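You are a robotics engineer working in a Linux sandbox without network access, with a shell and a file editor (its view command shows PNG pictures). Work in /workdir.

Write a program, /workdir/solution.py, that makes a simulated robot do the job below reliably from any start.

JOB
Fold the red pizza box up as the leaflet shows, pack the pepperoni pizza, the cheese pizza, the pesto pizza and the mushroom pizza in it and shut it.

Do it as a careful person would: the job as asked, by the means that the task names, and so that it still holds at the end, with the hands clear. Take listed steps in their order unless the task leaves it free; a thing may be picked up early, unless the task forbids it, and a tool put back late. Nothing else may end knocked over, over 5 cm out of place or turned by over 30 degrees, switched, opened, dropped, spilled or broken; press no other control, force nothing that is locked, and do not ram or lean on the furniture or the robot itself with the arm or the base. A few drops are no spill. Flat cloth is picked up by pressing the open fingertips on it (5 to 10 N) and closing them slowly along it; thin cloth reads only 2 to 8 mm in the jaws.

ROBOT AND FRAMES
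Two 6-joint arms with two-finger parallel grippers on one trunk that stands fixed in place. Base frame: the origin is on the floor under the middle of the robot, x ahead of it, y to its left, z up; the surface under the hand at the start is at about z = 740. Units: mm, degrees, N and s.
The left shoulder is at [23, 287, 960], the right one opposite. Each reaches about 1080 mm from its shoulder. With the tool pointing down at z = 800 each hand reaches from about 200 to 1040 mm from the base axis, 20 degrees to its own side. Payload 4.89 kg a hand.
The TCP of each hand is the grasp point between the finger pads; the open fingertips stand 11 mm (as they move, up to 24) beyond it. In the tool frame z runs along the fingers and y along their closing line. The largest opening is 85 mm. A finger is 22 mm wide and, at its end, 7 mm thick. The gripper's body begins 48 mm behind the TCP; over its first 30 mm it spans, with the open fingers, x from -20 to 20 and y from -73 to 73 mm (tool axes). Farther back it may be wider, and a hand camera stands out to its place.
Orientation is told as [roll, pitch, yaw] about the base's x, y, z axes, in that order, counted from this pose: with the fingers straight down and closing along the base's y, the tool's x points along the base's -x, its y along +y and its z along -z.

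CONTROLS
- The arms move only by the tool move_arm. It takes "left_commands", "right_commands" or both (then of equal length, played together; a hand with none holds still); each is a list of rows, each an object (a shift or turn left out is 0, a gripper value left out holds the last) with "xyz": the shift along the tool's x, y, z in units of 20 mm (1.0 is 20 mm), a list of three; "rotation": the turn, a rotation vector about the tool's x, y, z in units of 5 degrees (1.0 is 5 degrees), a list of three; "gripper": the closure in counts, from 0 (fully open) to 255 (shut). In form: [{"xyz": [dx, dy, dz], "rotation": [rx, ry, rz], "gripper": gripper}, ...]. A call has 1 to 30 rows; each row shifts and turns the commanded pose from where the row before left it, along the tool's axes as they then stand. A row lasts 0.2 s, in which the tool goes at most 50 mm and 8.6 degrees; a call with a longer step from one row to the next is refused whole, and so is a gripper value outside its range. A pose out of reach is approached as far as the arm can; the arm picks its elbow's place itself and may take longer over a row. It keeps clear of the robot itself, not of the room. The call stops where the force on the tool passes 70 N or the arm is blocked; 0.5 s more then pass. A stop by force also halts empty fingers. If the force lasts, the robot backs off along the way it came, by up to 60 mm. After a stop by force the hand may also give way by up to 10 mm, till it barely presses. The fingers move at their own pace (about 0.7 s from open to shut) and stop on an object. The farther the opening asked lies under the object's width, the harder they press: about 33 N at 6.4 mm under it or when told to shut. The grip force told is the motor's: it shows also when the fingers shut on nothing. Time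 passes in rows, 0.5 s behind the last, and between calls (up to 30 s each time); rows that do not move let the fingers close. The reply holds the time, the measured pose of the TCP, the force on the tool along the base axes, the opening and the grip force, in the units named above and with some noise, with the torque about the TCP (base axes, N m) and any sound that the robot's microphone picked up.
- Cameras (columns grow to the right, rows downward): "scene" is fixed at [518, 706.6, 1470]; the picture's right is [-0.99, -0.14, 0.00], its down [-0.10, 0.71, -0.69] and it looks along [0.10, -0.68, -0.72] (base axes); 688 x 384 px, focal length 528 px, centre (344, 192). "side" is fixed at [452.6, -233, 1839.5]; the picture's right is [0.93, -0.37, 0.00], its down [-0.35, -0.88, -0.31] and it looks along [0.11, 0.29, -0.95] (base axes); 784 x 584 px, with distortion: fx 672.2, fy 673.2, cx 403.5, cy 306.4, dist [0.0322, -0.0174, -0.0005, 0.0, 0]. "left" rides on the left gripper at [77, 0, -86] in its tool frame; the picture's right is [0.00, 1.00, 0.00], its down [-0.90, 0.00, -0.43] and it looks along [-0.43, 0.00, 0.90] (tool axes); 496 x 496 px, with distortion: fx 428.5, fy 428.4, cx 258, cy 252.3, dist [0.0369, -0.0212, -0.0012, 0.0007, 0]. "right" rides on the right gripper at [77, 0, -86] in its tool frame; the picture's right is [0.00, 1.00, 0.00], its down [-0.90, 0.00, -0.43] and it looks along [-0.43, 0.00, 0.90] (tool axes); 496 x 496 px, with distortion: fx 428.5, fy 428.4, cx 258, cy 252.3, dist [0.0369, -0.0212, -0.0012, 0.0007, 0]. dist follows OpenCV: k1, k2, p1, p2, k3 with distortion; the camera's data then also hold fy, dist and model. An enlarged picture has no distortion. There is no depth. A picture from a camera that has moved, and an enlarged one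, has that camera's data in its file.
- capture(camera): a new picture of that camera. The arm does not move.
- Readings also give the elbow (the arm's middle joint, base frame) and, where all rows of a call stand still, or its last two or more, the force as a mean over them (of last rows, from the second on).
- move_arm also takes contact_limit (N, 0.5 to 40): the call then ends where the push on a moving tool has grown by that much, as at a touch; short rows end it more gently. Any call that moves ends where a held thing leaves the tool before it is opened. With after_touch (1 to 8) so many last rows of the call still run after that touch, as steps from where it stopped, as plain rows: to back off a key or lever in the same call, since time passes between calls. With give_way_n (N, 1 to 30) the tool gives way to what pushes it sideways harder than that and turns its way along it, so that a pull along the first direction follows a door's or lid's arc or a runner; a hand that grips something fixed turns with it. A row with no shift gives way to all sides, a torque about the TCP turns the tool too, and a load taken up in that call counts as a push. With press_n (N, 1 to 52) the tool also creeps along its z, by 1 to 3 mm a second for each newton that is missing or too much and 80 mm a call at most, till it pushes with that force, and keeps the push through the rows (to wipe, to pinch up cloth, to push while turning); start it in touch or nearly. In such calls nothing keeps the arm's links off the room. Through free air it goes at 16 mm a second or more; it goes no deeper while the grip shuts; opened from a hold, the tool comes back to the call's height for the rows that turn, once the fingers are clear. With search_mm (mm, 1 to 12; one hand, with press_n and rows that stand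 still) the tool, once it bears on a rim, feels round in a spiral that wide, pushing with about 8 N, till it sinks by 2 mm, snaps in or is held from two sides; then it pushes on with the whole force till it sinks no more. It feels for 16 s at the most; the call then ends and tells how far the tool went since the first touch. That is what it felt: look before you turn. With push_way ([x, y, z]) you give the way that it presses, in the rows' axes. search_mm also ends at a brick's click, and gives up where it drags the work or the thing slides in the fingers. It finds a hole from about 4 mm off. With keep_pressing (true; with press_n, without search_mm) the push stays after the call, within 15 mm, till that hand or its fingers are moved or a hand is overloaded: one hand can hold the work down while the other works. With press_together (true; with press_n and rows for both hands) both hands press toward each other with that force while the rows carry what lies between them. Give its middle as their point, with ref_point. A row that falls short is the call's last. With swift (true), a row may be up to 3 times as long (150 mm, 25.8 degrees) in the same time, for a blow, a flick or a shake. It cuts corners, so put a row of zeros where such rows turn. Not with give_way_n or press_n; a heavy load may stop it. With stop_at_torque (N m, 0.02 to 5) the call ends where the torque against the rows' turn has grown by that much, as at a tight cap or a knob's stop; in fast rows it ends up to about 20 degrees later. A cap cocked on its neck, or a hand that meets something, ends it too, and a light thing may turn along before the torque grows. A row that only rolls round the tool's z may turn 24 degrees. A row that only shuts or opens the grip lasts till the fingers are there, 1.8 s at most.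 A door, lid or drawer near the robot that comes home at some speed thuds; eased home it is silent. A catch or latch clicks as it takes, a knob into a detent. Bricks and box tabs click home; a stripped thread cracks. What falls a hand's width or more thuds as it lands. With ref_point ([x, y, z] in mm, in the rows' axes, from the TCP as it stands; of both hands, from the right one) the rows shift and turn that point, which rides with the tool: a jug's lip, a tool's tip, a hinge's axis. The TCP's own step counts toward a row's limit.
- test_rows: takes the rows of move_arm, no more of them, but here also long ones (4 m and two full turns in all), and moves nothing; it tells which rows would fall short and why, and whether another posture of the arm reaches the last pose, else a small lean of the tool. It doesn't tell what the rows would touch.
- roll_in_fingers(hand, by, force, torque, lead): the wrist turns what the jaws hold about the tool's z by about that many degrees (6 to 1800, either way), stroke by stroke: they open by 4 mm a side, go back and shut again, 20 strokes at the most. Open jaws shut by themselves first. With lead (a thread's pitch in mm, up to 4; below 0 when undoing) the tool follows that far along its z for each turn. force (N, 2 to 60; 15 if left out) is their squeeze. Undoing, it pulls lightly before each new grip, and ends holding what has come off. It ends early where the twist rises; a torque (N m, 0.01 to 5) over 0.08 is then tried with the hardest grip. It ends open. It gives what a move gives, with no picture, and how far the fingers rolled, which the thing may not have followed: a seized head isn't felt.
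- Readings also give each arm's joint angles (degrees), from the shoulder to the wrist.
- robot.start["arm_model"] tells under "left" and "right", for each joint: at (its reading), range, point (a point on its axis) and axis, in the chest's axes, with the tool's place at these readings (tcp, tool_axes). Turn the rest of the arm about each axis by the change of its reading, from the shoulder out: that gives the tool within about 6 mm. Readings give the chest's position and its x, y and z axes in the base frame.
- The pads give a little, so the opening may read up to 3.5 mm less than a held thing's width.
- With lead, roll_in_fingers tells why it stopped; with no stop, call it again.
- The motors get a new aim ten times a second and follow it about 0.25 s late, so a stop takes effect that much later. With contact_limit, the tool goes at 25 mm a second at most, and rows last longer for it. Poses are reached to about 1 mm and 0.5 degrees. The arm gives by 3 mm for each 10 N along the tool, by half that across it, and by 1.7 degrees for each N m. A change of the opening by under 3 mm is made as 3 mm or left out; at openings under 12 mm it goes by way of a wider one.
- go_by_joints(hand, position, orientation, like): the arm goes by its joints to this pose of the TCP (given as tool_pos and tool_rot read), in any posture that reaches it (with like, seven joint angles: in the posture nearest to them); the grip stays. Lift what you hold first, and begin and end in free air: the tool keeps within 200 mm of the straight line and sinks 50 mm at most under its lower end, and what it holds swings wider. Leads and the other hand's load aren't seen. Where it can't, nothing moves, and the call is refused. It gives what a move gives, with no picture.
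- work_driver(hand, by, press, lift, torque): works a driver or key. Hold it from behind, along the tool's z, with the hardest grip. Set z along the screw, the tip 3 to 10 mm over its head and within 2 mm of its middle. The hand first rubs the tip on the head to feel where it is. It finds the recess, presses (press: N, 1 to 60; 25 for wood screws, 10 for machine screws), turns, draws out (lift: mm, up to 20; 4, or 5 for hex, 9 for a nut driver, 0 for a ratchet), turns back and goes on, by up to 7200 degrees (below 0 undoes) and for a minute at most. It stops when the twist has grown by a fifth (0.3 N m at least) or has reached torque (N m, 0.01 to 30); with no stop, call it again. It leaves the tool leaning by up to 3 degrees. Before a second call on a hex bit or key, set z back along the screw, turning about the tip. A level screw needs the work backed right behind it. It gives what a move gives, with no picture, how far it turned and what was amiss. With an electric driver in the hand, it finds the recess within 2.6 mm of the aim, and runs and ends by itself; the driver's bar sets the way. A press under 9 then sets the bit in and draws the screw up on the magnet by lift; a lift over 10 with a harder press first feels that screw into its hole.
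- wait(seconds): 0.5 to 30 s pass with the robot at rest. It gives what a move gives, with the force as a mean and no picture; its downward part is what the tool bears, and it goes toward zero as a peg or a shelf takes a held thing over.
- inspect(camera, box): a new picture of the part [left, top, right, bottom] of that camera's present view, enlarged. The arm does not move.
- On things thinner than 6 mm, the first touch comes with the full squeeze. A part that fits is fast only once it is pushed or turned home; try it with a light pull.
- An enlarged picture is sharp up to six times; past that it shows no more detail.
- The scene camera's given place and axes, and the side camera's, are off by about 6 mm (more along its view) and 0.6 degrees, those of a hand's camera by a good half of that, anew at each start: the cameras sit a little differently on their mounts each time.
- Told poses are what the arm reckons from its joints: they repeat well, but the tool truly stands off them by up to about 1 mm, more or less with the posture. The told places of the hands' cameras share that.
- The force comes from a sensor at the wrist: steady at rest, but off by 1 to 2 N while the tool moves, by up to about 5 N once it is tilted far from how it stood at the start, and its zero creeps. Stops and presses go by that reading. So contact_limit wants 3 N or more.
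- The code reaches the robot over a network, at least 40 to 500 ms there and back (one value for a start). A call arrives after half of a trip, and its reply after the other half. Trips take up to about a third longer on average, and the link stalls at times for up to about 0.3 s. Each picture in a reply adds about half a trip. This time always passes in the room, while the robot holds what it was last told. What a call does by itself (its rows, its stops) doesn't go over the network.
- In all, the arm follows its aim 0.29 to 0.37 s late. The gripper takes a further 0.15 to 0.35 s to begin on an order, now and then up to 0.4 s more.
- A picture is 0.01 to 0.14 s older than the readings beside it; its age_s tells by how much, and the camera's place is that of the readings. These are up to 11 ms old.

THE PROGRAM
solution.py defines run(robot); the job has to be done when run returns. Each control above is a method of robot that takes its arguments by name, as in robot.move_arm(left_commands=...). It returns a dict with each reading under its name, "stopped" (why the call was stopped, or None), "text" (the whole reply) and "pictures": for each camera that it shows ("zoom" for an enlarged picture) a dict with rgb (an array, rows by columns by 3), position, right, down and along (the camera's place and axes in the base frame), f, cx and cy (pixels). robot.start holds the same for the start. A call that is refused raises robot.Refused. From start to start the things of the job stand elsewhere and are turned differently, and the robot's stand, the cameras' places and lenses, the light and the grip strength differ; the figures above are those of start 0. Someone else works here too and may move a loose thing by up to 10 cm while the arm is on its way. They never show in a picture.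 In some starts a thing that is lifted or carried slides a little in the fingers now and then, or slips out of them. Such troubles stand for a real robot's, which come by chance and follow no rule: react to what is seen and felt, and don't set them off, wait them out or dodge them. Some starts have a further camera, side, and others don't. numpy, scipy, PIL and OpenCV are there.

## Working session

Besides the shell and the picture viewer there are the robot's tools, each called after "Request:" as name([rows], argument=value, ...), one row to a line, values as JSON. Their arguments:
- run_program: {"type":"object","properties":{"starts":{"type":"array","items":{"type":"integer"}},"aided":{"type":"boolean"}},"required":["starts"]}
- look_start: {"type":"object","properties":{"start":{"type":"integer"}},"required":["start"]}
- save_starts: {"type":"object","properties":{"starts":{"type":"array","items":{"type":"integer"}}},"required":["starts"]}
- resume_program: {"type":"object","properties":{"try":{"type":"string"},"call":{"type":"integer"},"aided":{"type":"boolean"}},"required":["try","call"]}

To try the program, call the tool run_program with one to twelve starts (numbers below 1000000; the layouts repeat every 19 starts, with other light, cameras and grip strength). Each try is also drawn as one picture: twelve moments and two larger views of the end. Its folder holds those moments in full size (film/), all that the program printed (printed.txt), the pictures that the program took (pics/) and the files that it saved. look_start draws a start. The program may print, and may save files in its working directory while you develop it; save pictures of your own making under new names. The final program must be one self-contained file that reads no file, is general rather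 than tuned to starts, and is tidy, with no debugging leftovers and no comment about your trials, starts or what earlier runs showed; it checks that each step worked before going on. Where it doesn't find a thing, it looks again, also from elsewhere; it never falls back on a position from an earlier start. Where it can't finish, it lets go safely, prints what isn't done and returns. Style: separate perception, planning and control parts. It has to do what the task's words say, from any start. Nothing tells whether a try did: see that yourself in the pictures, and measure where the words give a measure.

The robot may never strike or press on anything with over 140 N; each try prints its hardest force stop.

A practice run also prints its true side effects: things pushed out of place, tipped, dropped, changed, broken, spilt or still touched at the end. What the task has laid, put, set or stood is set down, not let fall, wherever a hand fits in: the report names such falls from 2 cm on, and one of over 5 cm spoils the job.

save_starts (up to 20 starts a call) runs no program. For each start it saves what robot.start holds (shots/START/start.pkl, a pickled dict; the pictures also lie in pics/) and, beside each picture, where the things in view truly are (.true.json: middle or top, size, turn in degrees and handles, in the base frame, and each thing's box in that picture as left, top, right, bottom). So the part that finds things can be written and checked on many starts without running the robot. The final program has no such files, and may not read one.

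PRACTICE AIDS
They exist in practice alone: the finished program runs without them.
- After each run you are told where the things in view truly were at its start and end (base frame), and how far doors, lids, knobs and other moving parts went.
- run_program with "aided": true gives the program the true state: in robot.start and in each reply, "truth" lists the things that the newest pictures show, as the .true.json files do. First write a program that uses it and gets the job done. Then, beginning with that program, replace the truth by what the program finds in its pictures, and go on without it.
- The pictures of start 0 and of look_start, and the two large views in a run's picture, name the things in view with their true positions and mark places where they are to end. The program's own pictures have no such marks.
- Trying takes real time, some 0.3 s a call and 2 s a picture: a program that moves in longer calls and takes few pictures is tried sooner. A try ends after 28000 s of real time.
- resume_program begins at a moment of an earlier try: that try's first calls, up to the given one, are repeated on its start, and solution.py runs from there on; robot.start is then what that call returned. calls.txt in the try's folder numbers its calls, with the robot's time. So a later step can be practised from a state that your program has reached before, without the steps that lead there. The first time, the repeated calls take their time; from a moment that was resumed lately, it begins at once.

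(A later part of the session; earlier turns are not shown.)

```bash
cd /workdir && cat src/50_control.py src/60_job.py
```

```text
# ======================================================================================
# Control
# ======================================================================================

# mm a newton: away from the shoulder, across that, and up.
COMPLIANCE = vec((0.40, 0.0, 0.12), (0.0, 0.35, 0.0), (0.12, 0.0, 0.58))


class Arms:
    """Moves the hands through poses in the base frame and keeps the newest readings."""

    def __init__(self, robot):
        self.robot = robot
        self.reading = robot.start
        self.clicks = 0
        self.aim = {hand: self.pose(hand) for hand in HANDS}
        self.unloaded = {hand: np.zeros(3) for hand in HANDS}

    def pose(self, hand):
        rot = Rotation.from_euler("xyz", self.reading[hand + "_tool_rot"], degrees=True)
        return Pose(vec(*self.reading[hand + "_tool_pos"]), rot.as_matrix() @ DOWN)

    def point(self, hand, tool_point):
        pose = self.pose(hand)
        return pose.pos + pose.rot @ tool_point

    def force(self, hand):
        """The force on the tool, counted from the last zero_force."""
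        raw = self.reading.get(hand + "_mean force", self.reading[hand + "_force"])
        return vec(*raw) - self.unloaded[hand]

    def zero_force(self, hand):
        self.unloaded[hand] = self.unloaded[hand] + self.force(hand)

    def opening(self, hand):
        return self.reading[hand + "_grip_width"]

    def wait(self, seconds):
        self.reading = self.robot.wait(seconds=seconds)

    def picture(self, camera):
        return self.robot.capture(camera=camera)["pictures"][camera]

    def move(self, hand, path, **options):
        self.move_together({hand: path}, **options)

    def move_together(self, paths, **options):
        stopped = self._run(paths, **options)
        if stopped:
            raise Trouble("the arm was stopped (%s)" % stopped)

    def touch(self, hand, pose, limit=3.0):
        """Moves toward pose until the hand meets something; tells whether it did."""
        return self._run({hand: [pose]}, settle=0, contact_limit=limit) is not None

    def nudge(self, hand, shift, step=6.0, **options):
        aim = self.aim[hand]
        self.move(hand, [Pose(aim.pos + shift, aim.rot, step=step)], **options)

    def grip(self, hand, opening):
        self.move(hand, [self.aim[hand]._replace(opening=opening)], settle=5)

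    def give(self, hand, force):
        """How far the arm gives to a force on the tool."""
        out = (self.aim[hand].pos - SHOULDERS[hand]) * [1, 1, 0]
        axes = np.column_stack([out, np.cross(Z, out)]) / np.linalg.norm(out)
        axes = np.column_stack([axes, Z])
        return axes @ COMPLIANCE @ axes.T @ force

    def against(self, hand, pose, force):
        """The aim at which the hand stands at pose while this force acts on it."""
        return pose._replace(pos=pose.pos - self.give(hand, force))

    def bear(self, hand, force):
        """Loads a hand that is in touch until this force acts on it, and keeps it pressing."""
        for _ in range(4):
            missing = force - self.force(hand)
            if np.linalg.norm(missing) < 2.5:
                break
            self.nudge(hand, -self.give(hand, missing), step=4.0, settle=4)
        self.move(hand, [], settle=4, press_n=float(force[2]), keep_pressing=True,
                  push_way=(self.aim[hand].rot.T @ -Z).tolist())

    def unload(self, hand):
        """Takes the load off a pressing hand and lifts it clear."""
        self.nudge(hand, self.give(hand, self.force(hand)) + 10.0 * Z)
        self.aim[hand] = self.pose(hand)

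    def _run(self, paths, step=40.0, settle=2, **options):
        """Runs each hand through its poses.  Returns why it stopped early, or None."""
        todo = self._fill_in(paths, step)
        for hand, poses in todo.items():
            poses += [poses[-1] if poses else self.aim[hand]] * settle
        count = len(poses)
        done = 0
        while done < count:
            rows = {hand + "_commands": self._rows(hand, poses[done:done + 30])
                    for hand, poses in todo.items()}
            self.reading = self.robot.move_arm(**rows, **options)
            text, stopped = self.reading["text"], self.reading["stopped"]
            self.clicks += sum(line.count("click") for line in text.split("\n") if "heard" in line)
            short = "out of reach" in text
            if stopped or short:
                for hand in todo:
                    self.aim[hand] = self.pose(hand)
            if stopped and "left the tool" in stopped:
                done += int(re.search(r"stopped in row (\d+)", text).group(1))
            elif stopped or short:
                return stopped or "out of reach"
            else:
                done += 30
        return None

    def _fill_in(self, paths, step):
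        """Cuts paths of equal length into poses one row apart, keeping the hands in step."""
        poses = {hand: [] for hand in paths}
        starts = [self.aim[hand] for hand in paths]
        for goals in zip(*paths.values()):
            legs = [(goal.pos - start.pos, Rotation.from_matrix(start.rot.T @ goal.rot).as_rotvec())
                    for start, goal in zip(starts, goals)]
            count = max(max(np.linalg.norm(shift) / (goal.step or step), np.degrees(np.linalg.norm(swing)) / 7.0)
                        for goal, (shift, swing) in zip(goals, legs))
            for hand, start, goal, (shift, swing) in zip(paths, starts, goals, legs):
                poses[hand] += [Pose(start.pos + part * shift,
                                     start.rot @ Rotation.from_rotvec(part * swing).as_matrix(), goal.opening)
                                for part in sweep(0.0, 1.0, 1.0 / max(count, 1.0))]
            starts = goals
        return poses

    def _rows(self, hand, poses):
        rows = []
        for pose in poses:
            last = self.aim[hand]
            shift = last.rot.T @ (pose.pos - last.pos)
            swing = Rotation.from_matrix(last.rot.T @ pose.rot).as_rotvec(degrees=True)
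            shift *= min(1.0, 49.0 / max(np.linalg.norm(shift), 1e-9))
            swing *= min(1.0, 8.5 / max(np.linalg.norm(swing), 1e-9))
            rows.append({"xyz": (shift / 20.0).tolist(), "rotation": (swing / 5.0).tolist()})
            if pose.opening is not None:
                rows[-1]["gripper"] = int(np.clip(round((85.0 - pose.opening) * 3.0), 0, 255))
            self.aim[hand] = Pose(last.pos + last.rot @ shift,
                                  last.rot @ Rotation.from_rotvec(swing, degrees=True).as_matrix())
        return rows


# ======================================================================================
# The job
# ======================================================================================

TRIES = 3
TABLE_HEIGHT = 740.0
SIDES = {"right side": 1, "left side": -1}
WINGS = {"left wing": -1, "right wing": 1}
EAR_FLARE = -10.0       # how the ears stand once their side has been bent over
PIN_FORCE, LIGHT_PIN_FORCE = 48.0, 30.0


class Job:
    """The steps of the leaflet, each followed by a look or a feel whether it worked."""

    def __init__(self, robot):
        self.arms = Arms(robot)
        self.seats = {hand: np.zeros(6) for hand in HANDS}
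        self.table = TABLE_HEIGHT
        self.box = None
        self.views = []         # the views of the last look at the box
        self.pins = {}          # the hands that press on the box, and the y at which they do

    @property
    def frame(self):
        return self.box.frame

    # ---- looking ----------------------------------------------------------------------

    def view(self, hand, pose=None):
        if pose is not None:
            self.arms.move(hand, [pose])
        return View(self.arms.picture(hand), self.seats[hand])

    def park(self, hand):
        self.arms.move(hand, [PARKED[hand]])

    def survey(self):
        """Finds the flat blank and charts the table around it."""
        views = []
        for spots in SURVEYS:
            self.arms.move_together({hand: [view_from(hand, vec(*spot, self.table), 600.0, tilt=10.0)]
                                     for hand, spot in zip(HANDS, spots)})
            views += [self.view(hand) for hand in HANDS]
            chart = TableMap(views, self.table)
            self.box, seen = chart.find_blank()
            if seen > 0.75:
                return chart
        raise Trouble("the flat box is not to be seen")

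    def learn_seat(self, hand):
        """Fits the flat blank and the seat of the hand's camera to views from all round."""
        views = [self.view(hand, view_from(hand, self.frame.to_base((0, y, 0)), distance, yaw, tilt))
                 for y, distance, yaw, tilt in SEAT_VIEWS]
        fit = fit_box(views, rough_fit(views[2:3], self.box), learn_seat=True)
        if min(fit.support) < 25 or sum(fit.support) < 400:
            return False
        self.box, self.seats[hand] = fit.box, fit.seat
        return True

    def look(self, hand, y, creases=(), distance=380.0):
        """Brings the box's place and the bends of these creases up to date."""
        views = []
        for shift, yaw, tilt in ((0, 0, 15), (30, -25, 0), (-20, 25, 25)):
            target = self.frame.to_base((0, y + OWN_SIDE[hand] * shift, 0))
            views.append(self.view(hand, view_from(hand, target, distance, self.frame.yaw + yaw, tilt)))
            fit = fit_box(views, rough_fit(views, self.box, creases), creases)
            if min(fit.support) > 40 and fit.spread[:3].max() < 0.6:
                self.box, self.views = fit.box, views
                return
        raise Trouble("the box is not to be made out")

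    def looks_bent(self, crease, unbent):
        """Whether the last look shows the crease as it is noted rather than at unbent."""
        other = Box(self.frame, {**self.box.bends, crease: unbent})
        return agreement(self.views, self.box) >= agreement(self.views, other)

    # ---- pinning ----------------------------------------------------------------------

    def pin(self, hand, y, force):
        """Presses the box's floor onto the table with the hand's shut fingers."""
        arms = self.arms
        arms.move(hand, [pin_pose(self.frame, hand, y, height) for height in (200, 50, 9)])
        arms.zero_force(hand)
        self.pins[hand] = y
        if not arms.touch(hand, pin_pose(self.frame, hand, y, -5), 4.0):
            raise Trouble("the box's floor was not felt")
        arms.bear(hand, force * Z)

    def unpin(self, hand):
        self.arms.unload(hand)
        y = self.pins.pop(hand)
        self.arms.move(hand, [pin_pose(self.frame, hand, y, height) for height in (25, 70, 200)])
        self.park(hand)

    # ---- laying the blank ready -------------------------------------------------------

    def lay_ready(self):
        """Slides the blank to lie across the table with its lid to the left."""
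        for _ in range(TRIES + 2):
            chart = self.survey()
            self.park("right")
            if self.learn_seat("left") and self.slide(plan_slide(chart, self.box)):
                self.park("left")
                if self.learn_seat("right"):
                    self.park("right")
                    if self.learn_seat("left") and abs(wrap(self.frame.yaw)) < 6.0:
                        return
        raise Trouble("the flat box could not be laid ready")

    def slide(self, route):
        """Leads the caged blank along route, unless it no longer lies where it was seen."""
        arms, start, grip = self.arms, self.frame, plan_cage(route)

        def go(frames, out, up, **options):
            arms.move_together({hand: [cage_pose(frame, hand, grip, out, up) for frame in frames]
                                for hand in HANDS}, **options)

        for hand in HANDS:
            arms.move(hand, [within_reach(hand, cage_pose(start, hand, grip, 1, 200)),
                             cage_pose(start, hand, grip, 1, 60)])
        fit = fit_box([self.view("left")], self.box)
        in_place = fit.support[0] > 15 and np.linalg.norm(fit.box.frame.origin - start.origin) < 6.0
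        if in_place:
            go([start], 1, 12)
            for hand in HANDS:
                arms.touch(hand, cage_pose(start, hand, grip, 1, -8))
            go([start], 0, 0, step=4.0)
            go(route, 0, 0, step=8.0)
            self.box = Box(route[-1])
            go([self.frame], 0.5, 4, step=4.0, settle=0)
        go([self.frame], 0.5, 150)
        return in_place

    # ---- folding ----------------------------------------------------------------------

    def lift(self, hand, lift, thrust, angle):
        """Raises a flat panel by its edge so far that it keeps standing off the table."""
        arms = self.arms
        arms.move(hand, [lift.beside(6, 90), lift.beside(6, 8)])
        arms.zero_force(hand)
        for _ in range(TRIES):
            arms.touch(hand, lift.beside(6, -4))
            arms.move(hand, [arms.against(hand, lift.raised(0), 6.0 * lift.push_back(0) + Z)])
            felt = arms.force(hand) @ lift.push_back(0) > 2.0
            lift.edge = lift.edge + (lift.gap(arms.point(hand, lift.corner)) if felt else -3.0) * lift.outward
            arms.move(hand, [arms.against(hand, lift.raised(a), thrust * lift.push_back(a) + (a == 0) * Z)
                             for a in (0, 0, 0, *sweep(0, angle, 4.0))], settle=0)
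            carried = arms.force(hand) @ lift.push_back(angle) > 0.3 * thrust
            arms.move(hand, [lift.left_off(angle)], settle=0)
            if carried:
                return
            arms.move(hand, [lift.beside(8, lift.length), lift.beside(6, 8)])
            thrust *= 1.25

    def fold_sides(self):
        arms = self.arms
        self.pin("right", -28, PIN_FORCE)
        self.look("left", 90)
        for name, s in SIDES.items():
            for _ in range(TRIES):
                self.lift("left", side_lift(self.frame, s), 16.0, 55)
                beside = [self.frame.place((s * 128, y, z), DOWN, fingertip(s * FINGER_HALF))
                          for y, z in ((10, 45), (45, 10))]
                arms.move("left", beside + [side_pose(self.frame, s, a) for a in sweep(22, 159, 6)])
                arms.wait(8.0)
                arms.move("left", [side_pose(self.frame, s, a) for a in sweep(159, 70, 8)]
                          + [self.frame.place((s * 120, 45, 100), DOWN)])
                ears = [name.replace("side", ear) for ear in ("back ear", "front ear")]
                self.box.bends.update({name: 87.0, **dict.fromkeys(ears, EAR_FLARE)})
                self.look("left", 90, [side for side in SIDES if side in self.box.bends])
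                if self.box.bends[name] > 75.0:
                    break
            else:
                raise Trouble("the %s does not stay up" % name)

    def fold_ears(self, hand, end):
        """Bends both ears at one end in so far that they spring back to square."""
        todo = {side.replace("side", "back ear" if end > 0 else "front ear"): s for side, s in SIDES.items()}
        for _ in range(TRIES):
            for name, s in todo.items():
                self.arms.move(hand, [ear_pose(self.frame, s, end, -30, height) for height in (100, 14)]
                               + [ear_pose(self.frame, s, end, a) for a in sweep(-30, 153, 8)])
                self.arms.wait(8.0)
                self.arms.move(hand, [ear_pose(self.frame, s, end, a) for a in sweep(153, 75, 10)]
                               + [ear_pose(self.frame, s, end, 75, 100)])
                self.box.bends[name] = 90.0
            self.look(hand, 85 * end, list(SIDES))
            todo = {name: s for name, s in todo.items() if not self.looks_bent(name, EAR_FLARE)}
            if not todo:
                return
        raise Trouble("an ear does not stay in")

    def fold_back_ears(self):
        self.arms.bear("right", LIGHT_PIN_FORCE * Z)
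        self.fold_ears("left", 1)

    def fold_front_ears(self):
        self.unpin("right")
        self.look("left", 60, list(SIDES))
        self.pin("left", 28, LIGHT_PIN_FORCE)
        self.look("right", -85, list(SIDES))
        self.fold_ears("right", -1)

    def roll_front_wall(self):
        arms = self.arms
        arms.bear("left", PIN_FORCE * Z)
        for _ in range(TRIES):
            self.lift("right", front_lift(self.frame), 12.0, 55)
            arms.move("right", [front_pose(self.frame, -180, 55, 20.0), front_pose(self.frame, -180, 18, 20.0)]
                      + front_roll_path(self.frame))
            arms.wait(5.0)
            arms.move("right", [front_pose(self.frame, y, z, 10.0) for y, z in ((-35, 40), (-45, 70), (-60, 110))])
            self.box.bends.update({"front wall": 70.0, "wall top": 45.0, "inner wall": 55.0})
            self.look("right", -85, ["front wall", *SIDES])
            if self.box.bends["front wall"] > 40.0:
                return
        raise Trouble("the front wall does not stay up")

    def lock_front_wall(self):
        """Pinches the wall's halves together over the ears and presses its tabs home."""
        arms, frame = self.arms, self.frame
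        arms.bear("left", LIGHT_PIN_FORCE * Z)
        arms.clicks = 0
        for _ in range(TRIES):
            arms.move("right", [wall_pinch_pose(frame, -125, z, 70, 25) for z in (100, 28)])
            arms.move("right", [wall_pinch_pose(frame, y, z, 70, 25, step=6.0) for y, z in ((-105, 30), (-88, 33))])
            arms.move("right", [wall_pinch_pose(frame, -88, 34, w, 25) for w in (62, 54, 46, 40, 37)])
            arms.move("right", wall_gather_path(frame))
            for z, opening, asked in ((7, 25, 25), (8, 19, 17), (9.5, 15, 11), (11, 11, SHUT), (12, 9.7, SHUT),
                                      (9, 9.7, SHUT)):
                arms.move("right", [wall_pinch_pose(frame, -87.5, z, opening, asked=asked)], settle=4)
            arms.grip("right", 30.0)
            arms.nudge("right", 90.0 * Z, 40.0)
            for x in (0, -45, 45):
                self.press_wall_top(x)
                if arms.clicks >= 2:
                    self.box.bends.update(dict.fromkeys(["front wall", "wall top", "inner wall", *SIDES], 90.0))
                    return
        raise Trouble("the front wall's tabs did not click home")

    def press_wall_top(self, x):
        above, top = (self.frame.place((x, -81.5, z), DOWN, opening=SHUT) for z in (70, 43.5))
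        self.arms.move("right", [above, top._replace(pos=top.pos + 7 * Z)])
        self.arms.move("right", [self.arms.against("right", top, force * Z) for force in range(4, 29, 4)])
        self.arms.move("right", [top._replace(step=6.0), above])

    def look_at_lid(self, creases=()):
        self.look("left", 140, ["back wall", "lid", *SIDES, *creases], 450.0)
        return self.box.bends["back wall"] + self.box.bends["lid"]

    def raise_back_wall(self):
        """Creases the back wall by the lid, which is left standing out at a slope."""
        arms = self.arms
        self.park("right")
        self.unpin("left")
        self.look("right", 0, list(SIDES), 420.0)
        self.pin("right", 60, PIN_FORCE)
        slope = self.look_at_lid()
        for _ in range(TRIES + 1):
            if slope < 8.0:
                self.lift("left", back_lift(self.frame), 8.0, 54)
                arms.move("left", [self.frame.place((-150, 170, 200), DOWN)])
                self.box.bends["back wall"] = 20.0
            else:
                arms.move("left", [lid_carry_pose(self.frame, r, a) for r, a in ((300, 50), (280, 20), (260, 5), (215, 5))])
                arms.move("left", [lid_carry_pose(self.frame, 215, a) for a in (*sweep(5, 84, 6), 88, 92, 96, 100)])
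                arms.wait(6.0)
                arms.move("left", [lid_carry_pose(self.frame, 215, a) for a in sweep(100, 36, 8)]
                          + [lid_carry_pose(self.frame, 280, 36), lid_carry_pose(self.frame, 330, 55)])
                self.box.bends["back wall"] = 42.0
            slope = self.look_at_lid()
            if slope > 34.0:
                arms.bear("right", LIGHT_PIN_FORCE * Z)
                return
        raise Trouble("the back wall does not stay up")

    def behind_lid(self, x):
        return self.frame.place((x, 330, 260), turn(X, -45) @ DOWN)

    def fold_wing(self, name, s):
        """Rolls the wing up between the fingers, then squeezes it over onto the lid."""
        arms = self.arms
        slope = self.look_at_lid([wing for wing in WINGS if wing in self.box.bends])
        for _ in range(TRIES + 1):
            frame, bend = self.frame, self.box.bends.get(name, 0.0)
            arms.move("left", [self.behind_lid(100 * s)], settle=0)
            if bend < 35.0:
                arms.move("left", [wing_pinch_pose(frame, s, slope, 0, 70, up) for up in (230, 124)])
                arms.move("left", [wing_pinch_pose(frame, s, slope, 0)], settle=6)
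                if arms.opening("left") > 1.0:
                    arms.move("left", [wing_pinch_pose(frame, s, slope, a) for a in sweep(0, 100, 7)])
                    arms.wait(3.0)
                    arms.move("left", [wing_pinch_pose(frame, s, slope, a) for a in sweep(100, 58, 7)])
                    bend = 56.0
                arms.move("left", [wing_pinch_pose(frame, s, slope, bend, 24)], settle=4)
                arms.move("left", [wing_pinch_pose(frame, s, slope, bend, 24, 170),
                                   wing_pinch_pose(frame, s, slope, bend, 24, 190, 60)])
            else:
                def astride(out, height, roll, opening, up=128.0, raised=0.0):
                    return wing_straddle_pose(frame, s, slope + raised, out, height, roll, opening, up)

                def backing(roll, opening):
                    return astride(-WING_STRADDLE, -SKIN, roll, opening, raised=5.0)

                arms.move("left", [astride(30, -20, 40, 72, 190), astride(30, -20, 40, 72),
                                   astride(-WING_STRADDLE, -20, 40, 72)])
                arms.move("left", [backing(40, 72)])
                arms.move("left", wing_squeeze_path(frame, s, slope + 5.0))
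                for opening in (21, 16):
                    arms.move("left", [backing(90, opening)], settle=4)
                arms.wait(8.0)
                arms.move("left", [backing(90, opening) for opening in (20, 30, 40, 50, 50, 50)]
                          + [astride(-WING_STRADDLE, -10, 90, 66), astride(40, -10, 90, 66),
                             astride(40, -10, 90, 66, 200)])
                bend = 92.0
            arms.move("left", [self.behind_lid(100 * s)], settle=0)
            self.box.bends[name] = bend
            slope = self.look_at_lid([wing for wing in WINGS if wing in self.box.bends])
            if self.box.bends[name] > 80.0:
                return
        raise Trouble("the %s does not stay in" % name)

    def fold_wings(self):
        for name, s in WINGS.items():
            self.fold_wing(name, s)

    def fold_flap(self):
        """Creases the flap just enough to go in, so that it stays springy."""
        arms = self.arms
        for _ in range(TRIES):
            frame, slope = self.frame, self.box.bends["back wall"] + self.box.bends["lid"]
            arms.move("left", [self.behind_lid(0)] + [flap_pinch_pose(frame, slope, 0, 70, r) for r in (50, 9)])
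            arms.move("left", [flap_pinch_pose(frame, slope, 0)], settle=6)
            if arms.opening("left") > 1.0:
                arms.move("left", [flap_pinch_pose(frame, slope, a) for a in sweep(0, 100, 7)])
                arms.wait(3.0)
                arms.move("left", [flap_pinch_pose(frame, slope, a, raised=0.3 * (100 - a)) for a in sweep(100, 56, 7)]
                          + [flap_pinch_pose(frame, slope, 56, raised=5)])
                self.box.bends["flap"] = 56.0
            bend = self.box.bends.get("flap", 0.0)
            arms.move("left", [flap_pinch_pose(frame, slope, bend, 30, raised=bend / 11)], settle=4)
            arms.move("left", [flap_pinch_pose(frame, slope, bend, 30, 80, raised=bend / 11)])
            self.look_at_lid(["flap", *WINGS])
            if self.box.bends["flap"] > 35.0:
                return
        raise Trouble("the lid's flap does not stay bent")

    def steps(self):
        return [("laying the box ready", self.lay_ready),
                ("folding the sides", self.fold_sides),
                ("folding the back ears", self.fold_back_ears),
                ("folding the front ears", self.fold_front_ears),
                ("rolling the front wall", self.roll_front_wall),
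                ("locking the front wall", self.lock_front_wall),
                ("raising the back wall", self.raise_back_wall),
                ("folding the lid's wings", self.fold_wings),
                ("folding the lid's flap", self.fold_flap)]

    def let_go(self):
        """Leaves the work as it stands and takes both hands clear."""
        for hand in HANDS:
            try:
                if hand in self.pins:
                    self.unpin(hand)
                pose = self.arms.aim[hand]
                clear = Pose(vec(*pose.pos[:2], max(pose.pos[2], self.table + 300.0)), pose.rot)
                self.arms.move(hand, [within_reach(hand, clear)], step=20.0)
            except (Trouble, self.arms.robot.Refused) as trouble:
                print("The %s hand could not be taken clear: %s." % (hand, trouble))


def run(robot):
    job = Job(robot)
    steps = job.steps()
    for index, (_, step) in enumerate(steps):
        try:
            step()
        except (Trouble, robot.Refused) as trouble:
            print("Not done: %s; %s." % (", ".join(name for name, _ in steps[index:]), trouble))
            break
    else:
        print("The box is folded, packed and shut.")
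    job.let_go()
```

```bash
cd /workdir && cat src/30_vision.py
```

```text
# ======================================================================================
# Perception
# ======================================================================================

WOOD = vec(1.15, 1.0, 0.76)     # the table's colour, by which each picture is balanced
EDGE_REDNESS = 0.15             # halfway between table and card
SEAT_SPREAD = vec(4, 4, 5, 0.4, 0.4, 0.4)       # how far off a hand's camera may be seated


class View:
    """A picture sorted by colour, and its camera; seat corrects the camera's given pose."""

    def __init__(self, picture, seat):
        self.camera, self.seat = picture, seat
        self.axes = np.column_stack([picture[key] for key in ("right", "down", "along")])
        rgb = cv2.GaussianBlur(picture["rgb"].astype(np.float32), (0, 0), 0.6) + 1.0
        self.shape = rgb.shape[:2]
        self.lit = rgb.max(axis=2) > 50.0
        tint = rgb / rgb[..., 1:2]
        wooden = self.lit & (np.abs(tint / WOOD - 1.0).max(axis=2) < 0.1)
        rgb /= np.median(tint[wooden], axis=0) if wooden.mean() > 0.05 else WOOD
        red, green, blue = rgb.transpose(2, 0, 1)
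        self.light = green
        self.redness = (red - green) / (red + green)
        self.blueness = (blue - green) / (blue + green)
        self.card = self.lit & (self.redness > 0.25) & (self.blueness > -0.02)
        self.table = self.lit & (np.abs(self.redness) < 0.055) & (np.abs(self.blueness) < 0.07)

    def project(self, points, seat=None):
        """Pixels (column, row) of points in the base frame."""
        seat, camera = self.seat if seat is None else seat, self.camera
        local = (points - camera["position"]) @ self.axes - seat[:3]
        local = local @ Rotation.from_rotvec(seat[3:], degrees=True).as_matrix()
        ray = np.clip(local[..., :2] / np.maximum(local[..., 2:], 1.0), -2.0, 2.0)
        u, v = ray[..., 0], ray[..., 1]
        k1, k2, p1, p2, k3 = camera.get("dist", [0.0] * 5)
        r2 = np.minimum(u * u + v * v, 1.0)
        gain = 1.0 + r2 * (k1 + r2 * (k2 + r2 * k3))
        u, v = (u * gain + 2 * p1 * u * v + p2 * (r2 + 2 * u * u),
                v * gain + 2 * p2 * u * v + p1 * (r2 + 2 * v * v))
        return np.stack([camera["cx"] + camera["f"] * u,
                         camera["cy"] + camera.get("fy", camera["f"]) * v], axis=-1) - 0.5

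    def silhouette(self, box):
        mask = np.zeros(self.shape, np.uint8)
        for face in box.outlines(SKIN) + box.outlines(-SKIN):
            corners = np.linspace(face, np.roll(face, -1, axis=0), 4, endpoint=False, axis=1)
            pixels = self.project(corners.reshape(-1, 3))
            cv2.fillPoly(mask, [np.round(16 * pixels).astype(np.int32)], 1, shift=4)
        return mask.astype(bool)


def sample(image, pixels):
    """The image's values at these (column, row) places; zero outside."""
    return ndimage.map_coordinates(image.astype(np.float32), [pixels[..., 1], pixels[..., 0]], order=1)


def _edge_marks():
    """Marks along every panel's edges: the panel's name, the mark and the edge's direction."""
    marks = []
    for name, panel in PANELS.items():
        corners = vec(*[(x, y, 0) for x, y in panel.outline])
        for start, end in zip(corners, np.roll(corners, -1, axis=0)):
            length = np.linalg.norm(end - start)
            way = (end - start) / length
            marks += [(name, start + along * way, way) for along in np.arange(4.0, length - 3.0, 5.0)]
    return [np.array(column) for column in zip(*marks)]


MARK_PANEL, MARK_POINT, MARK_WAY = _edge_marks()


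def place_marks(box, panels, points):
    placed, result = box.placements(), np.zeros_like(points)
    for name in set(panels):
        result[panels == name] = points[panels == name] @ placed[name][0].T + placed[name][1]
    return result


Edges = namedtuple("Edges", "panels points normals seen")


def match_edges(view, box, reach):
    """Pairs the marks on the box's silhouette with the nearest edge between card and table."""
    top, bottom, ahead = (view.project(place_marks(box, MARK_PANEL, MARK_POINT + shift))
                          for shift in (SKIN * Z, -SKIN * Z, SKIN * Z + MARK_WAY))
    normals = (ahead - top)[:, ::-1] * [1.0, -1.0]
    normals /= np.linalg.norm(normals, axis=1, keepdims=True) + 1e-9
    mask = view.silhouette(box)
    normals *= np.where(sample(mask, top + 4 * normals) > 0.5, -1.0, 1.0)[:, None]
    face = np.where(np.sum((top - bottom) * normals, axis=1) > 0, 1.0, -1.0)
    pixels = np.where(face[:, None] > 0, top, bottom)

    def along_normals(image, steps):
        return sample(image, pixels[:, None] + steps[None, :, None] * normals[:, None])

    on_rim = ((along_normals(mask, vec(2, 4, 6)).max(axis=1) < 0.5)
              & (along_normals(mask, vec(-2, -4)).min(axis=1) > 0.5))
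    steps = np.arange(-reach - 4.0, reach + 4.1)
    excess = along_normals(view.redness, steps) - EDGE_REDNESS
    inner, outer = excess[:, 3:-4], excess[:, 4:-3]
    crossing = ((inner >= 0) & (outer < 0) & (along_normals(view.card, steps)[:, :-7] > 0.5)
                & (along_normals(view.table, steps)[:, 7:] > 0.5))
    offsets = np.where(crossing, steps[3:-4] + inner / np.maximum(inner - outer, 1e-6), np.inf)
    nearest = offsets[np.arange(len(offsets)), np.abs(offsets).argmin(axis=1)]
    good = on_rim & np.isfinite(nearest)
    return Edges(MARK_PANEL[good], (MARK_POINT + SKIN * face[:, None] * Z)[good], normals[good],
                 pixels[good] + nearest[good, None] * normals[good])


def agreement(views, box):
    """By how many pixels the box covers more card than bare table."""
    masks = [view.silhouette(box) for view in views]
    return sum(int(view.card[mask].sum()) - int(view.table[mask].sum()) for view, mask in zip(views, masks))


def rough_fit(views, box, creases=()):
    """Walks the box's place and the named creases to where it agrees best with the views."""
    units = np.diag([1.0, 1.0, 0.3] + [0.7] * len(creases))
    best = agreement(views, box)
    for size in (24, 12, 6, 3):
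        before = None
        while best != before:
            before = best
            for unit in [*units, *-units]:
                trial = box.changed(creases, size * unit)
                if (value := agreement(views, trial)) > best + 15 * size:
                    best, box = value, trial
    return box


# spread: the standard errors of x, y, yaw and the bends; support: matched marks in each view.
Fit = namedtuple("Fit", "box seat spread support")


def fit_box(views, box, creases=(), learn_seat=False, reaches=(20, 14, 9, 6, 4, 3, 3)):
    """Fits the box's place, the named creases and, if asked, the camera's seat to the views."""
    count = 3 + len(creases)
    prior = np.concatenate([vec(30, 30, 10), np.full(len(creases), 15.0),
                            SEAT_SPREAD if learn_seat else []])

    def misses(values, edges):
        moved, seat = box.changed(creases, values[:count]), values[count:] if learn_seat else None
        return [np.sum((view.project(place_marks(moved, e.panels, e.points), seat) - e.seen)
                       * e.normals, axis=1) for view, e in zip(views, edges)]

    values = np.zeros(len(prior))
    for reach in reaches:
        edges = [match_edges(view, box.changed(creases, values[:count]), reach) for view in views]
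        miss = np.concatenate(misses(values, edges))
        slope = np.column_stack([(np.concatenate(misses(values + 0.05 * unit, edges)) - miss) / 0.05
                                 for unit in np.eye(len(prior))])
        step = np.zeros(len(prior))
        for scale in (reach / 2.0, reach / 3.0, reach / 4.0):
            weight = 1.0 / (1.0 + ((miss + slope @ step) / scale) ** 2)
            firmness = (slope.T * weight) @ slope + np.diag(prior ** -2.0)
            step = -np.linalg.solve(firmness, (slope.T * weight) @ miss + values / prior ** 2)
        values += step
        if learn_seat:
            for view in views:
                view.seat = values[count:].copy()
    support = [int(np.sum(np.abs(miss) < 1.2)) for miss in misses(values, edges)]
    return Fit(box.changed(creases, values[:count]), views[0].seat,
               np.sqrt(np.diag(np.linalg.inv(firmness)))[:count], support)


class TableMap:
    """What the pictures show on the table's plane, on a grid in the base frame."""

    CELL = 4.0
    CORNER = vec(100, -720)
    SIZE = (270, 370)

    def __init__(self, views, height):
        self.height = height
        cells = np.stack(np.meshgrid(*map(np.arange, self.SIZE), indexing="ij"), axis=-1)
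        points = self.point(cells)
        pixels = [view.project(points) for view in views]
        self.card, self.table = (
            np.any([sample(getattr(view, kind), at) > 0.5 for view, at in zip(views, pixels)], axis=0)
            for kind in ("card", "table"))

    def point(self, cells):
        flat = self.CORNER + self.CELL * np.asarray(cells, float)
        return np.concatenate([flat, np.full(flat.shape[:-1] + (1,), self.height)], axis=-1)

    def cells(self, points):
        return (points[..., :2] - self.CORNER) / self.CELL

    def footprint(self, box):
        mask = np.zeros(self.SIZE, np.uint8)
        for face in box.outlines():
            cv2.fillPoly(mask, [np.round(self.cells(face)[:, ::-1]).astype(np.int32)], 1)
        return mask.astype(bool)

    def find_blank(self):
        """The flat blank that best explains the red cells, and the share of it that is seen."""
        evidence = self.card.astype(np.float32) - self.table
        half, best = 88, (-np.inf, None)
        padded = np.pad(evidence, half)
        for yaw in np.arange(-180.0, 180.0, 3.0):
            shape = self.footprint(Box(Frame(self.point((half, half)), yaw)))[:2 * half + 1, :2 * half + 1]
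            pattern = 2.0 * shape - ndimage.maximum_filter(shape, 9)
            _, score, _, (column, row) = cv2.minMaxLoc(
                cv2.matchTemplate(padded, pattern.astype(np.float32), cv2.TM_CCORR))
            if score > best[0]:
                best = (score, Box(Frame(self.point((row, column)), yaw)))
        return best[1], self.card[self.footprint(best[1])].mean()

    def clearance(self, box):
        """For each cell, the distance to anything that is neither bare table nor this box."""
        free = self.table | ndimage.binary_dilation(self.footprint(box), iterations=2)
        free = ndimage.binary_opening(free | ~ndimage.binary_opening(~free), iterations=2)
        return self.CELL * (ndimage.distance_transform_edt(free) - ndimage.distance_transform_edt(~free))


PIZZA_WIDTH, PIZZA_HEIGHT = 52.0, 16.0
TRAY_FLOOR = 5.0
CRUST = vec(0.06, -0.11)        # redness and blueness

# glow: the log of how much lighter than the crust it is; slack: the worst match that counts.
Topping = namedtuple("Topping", "colour glow slack")
TOPPINGS = {"pepperoni": Topping(vec(0.36, -0.07), -0.3, 0.075),
            "cheese": Topping(vec(0.03, -0.33), 0.45, 0.06),
            "pesto": Topping(vec(-0.16, -0.18), 0.15, 0.06),
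            "mushroom": Topping(vec(-0.03, 0.055), 0.55, 0.024)}


def find_pizzas(view, middle, span):
    """The middles of the pizzas' tops that are seen within span of middle, on its level."""
    offsets = np.arange(-span, span + 1.0)
    points = middle + np.stack(np.meshgrid(offsets, offsets, [0.0], indexing="ij"), axis=-1)[:, :, 0]
    pixels = view.project(points)
    colour = np.dstack([sample(view.redness, pixels), sample(view.blueness, pixels)])
    colour[sample(view.lit, pixels) < 0.5] = (-0.1, 0.25)
    shade = np.log(sample(view.light, pixels) + 1.0)
    radius = np.hypot(*np.mgrid[-26:27, -26:27])

    def mean(image, inner, outer):
        ring = ((radius >= inner) & (radius <= outer)).astype(np.float32)
        return cv2.filter2D(image, -1, ring / ring.sum())

    crust, border = (22.5, 25.0), (17.5, 20.5)
    no_crust = mean(((colour - CRUST) ** 2).sum(axis=2), *crust)
    glow, inside = mean(shade, *border) - mean(shade, *crust), mean(colour, 0.0, 20.0)
    found = {}
    for name, topping in TOPPINGS.items():
        cost = (no_crust + mean(((colour - topping.colour) ** 2).sum(axis=2), *border)
                + 3.0 * ((inside - topping.colour) ** 2).sum(axis=2) + 0.1 * (glow - topping.glow) ** 2)
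        best = np.unravel_index(cost.argmin(), cost.shape)
        if cost[best] < topping.slack:
            found[name] = points[best]
    return found
```

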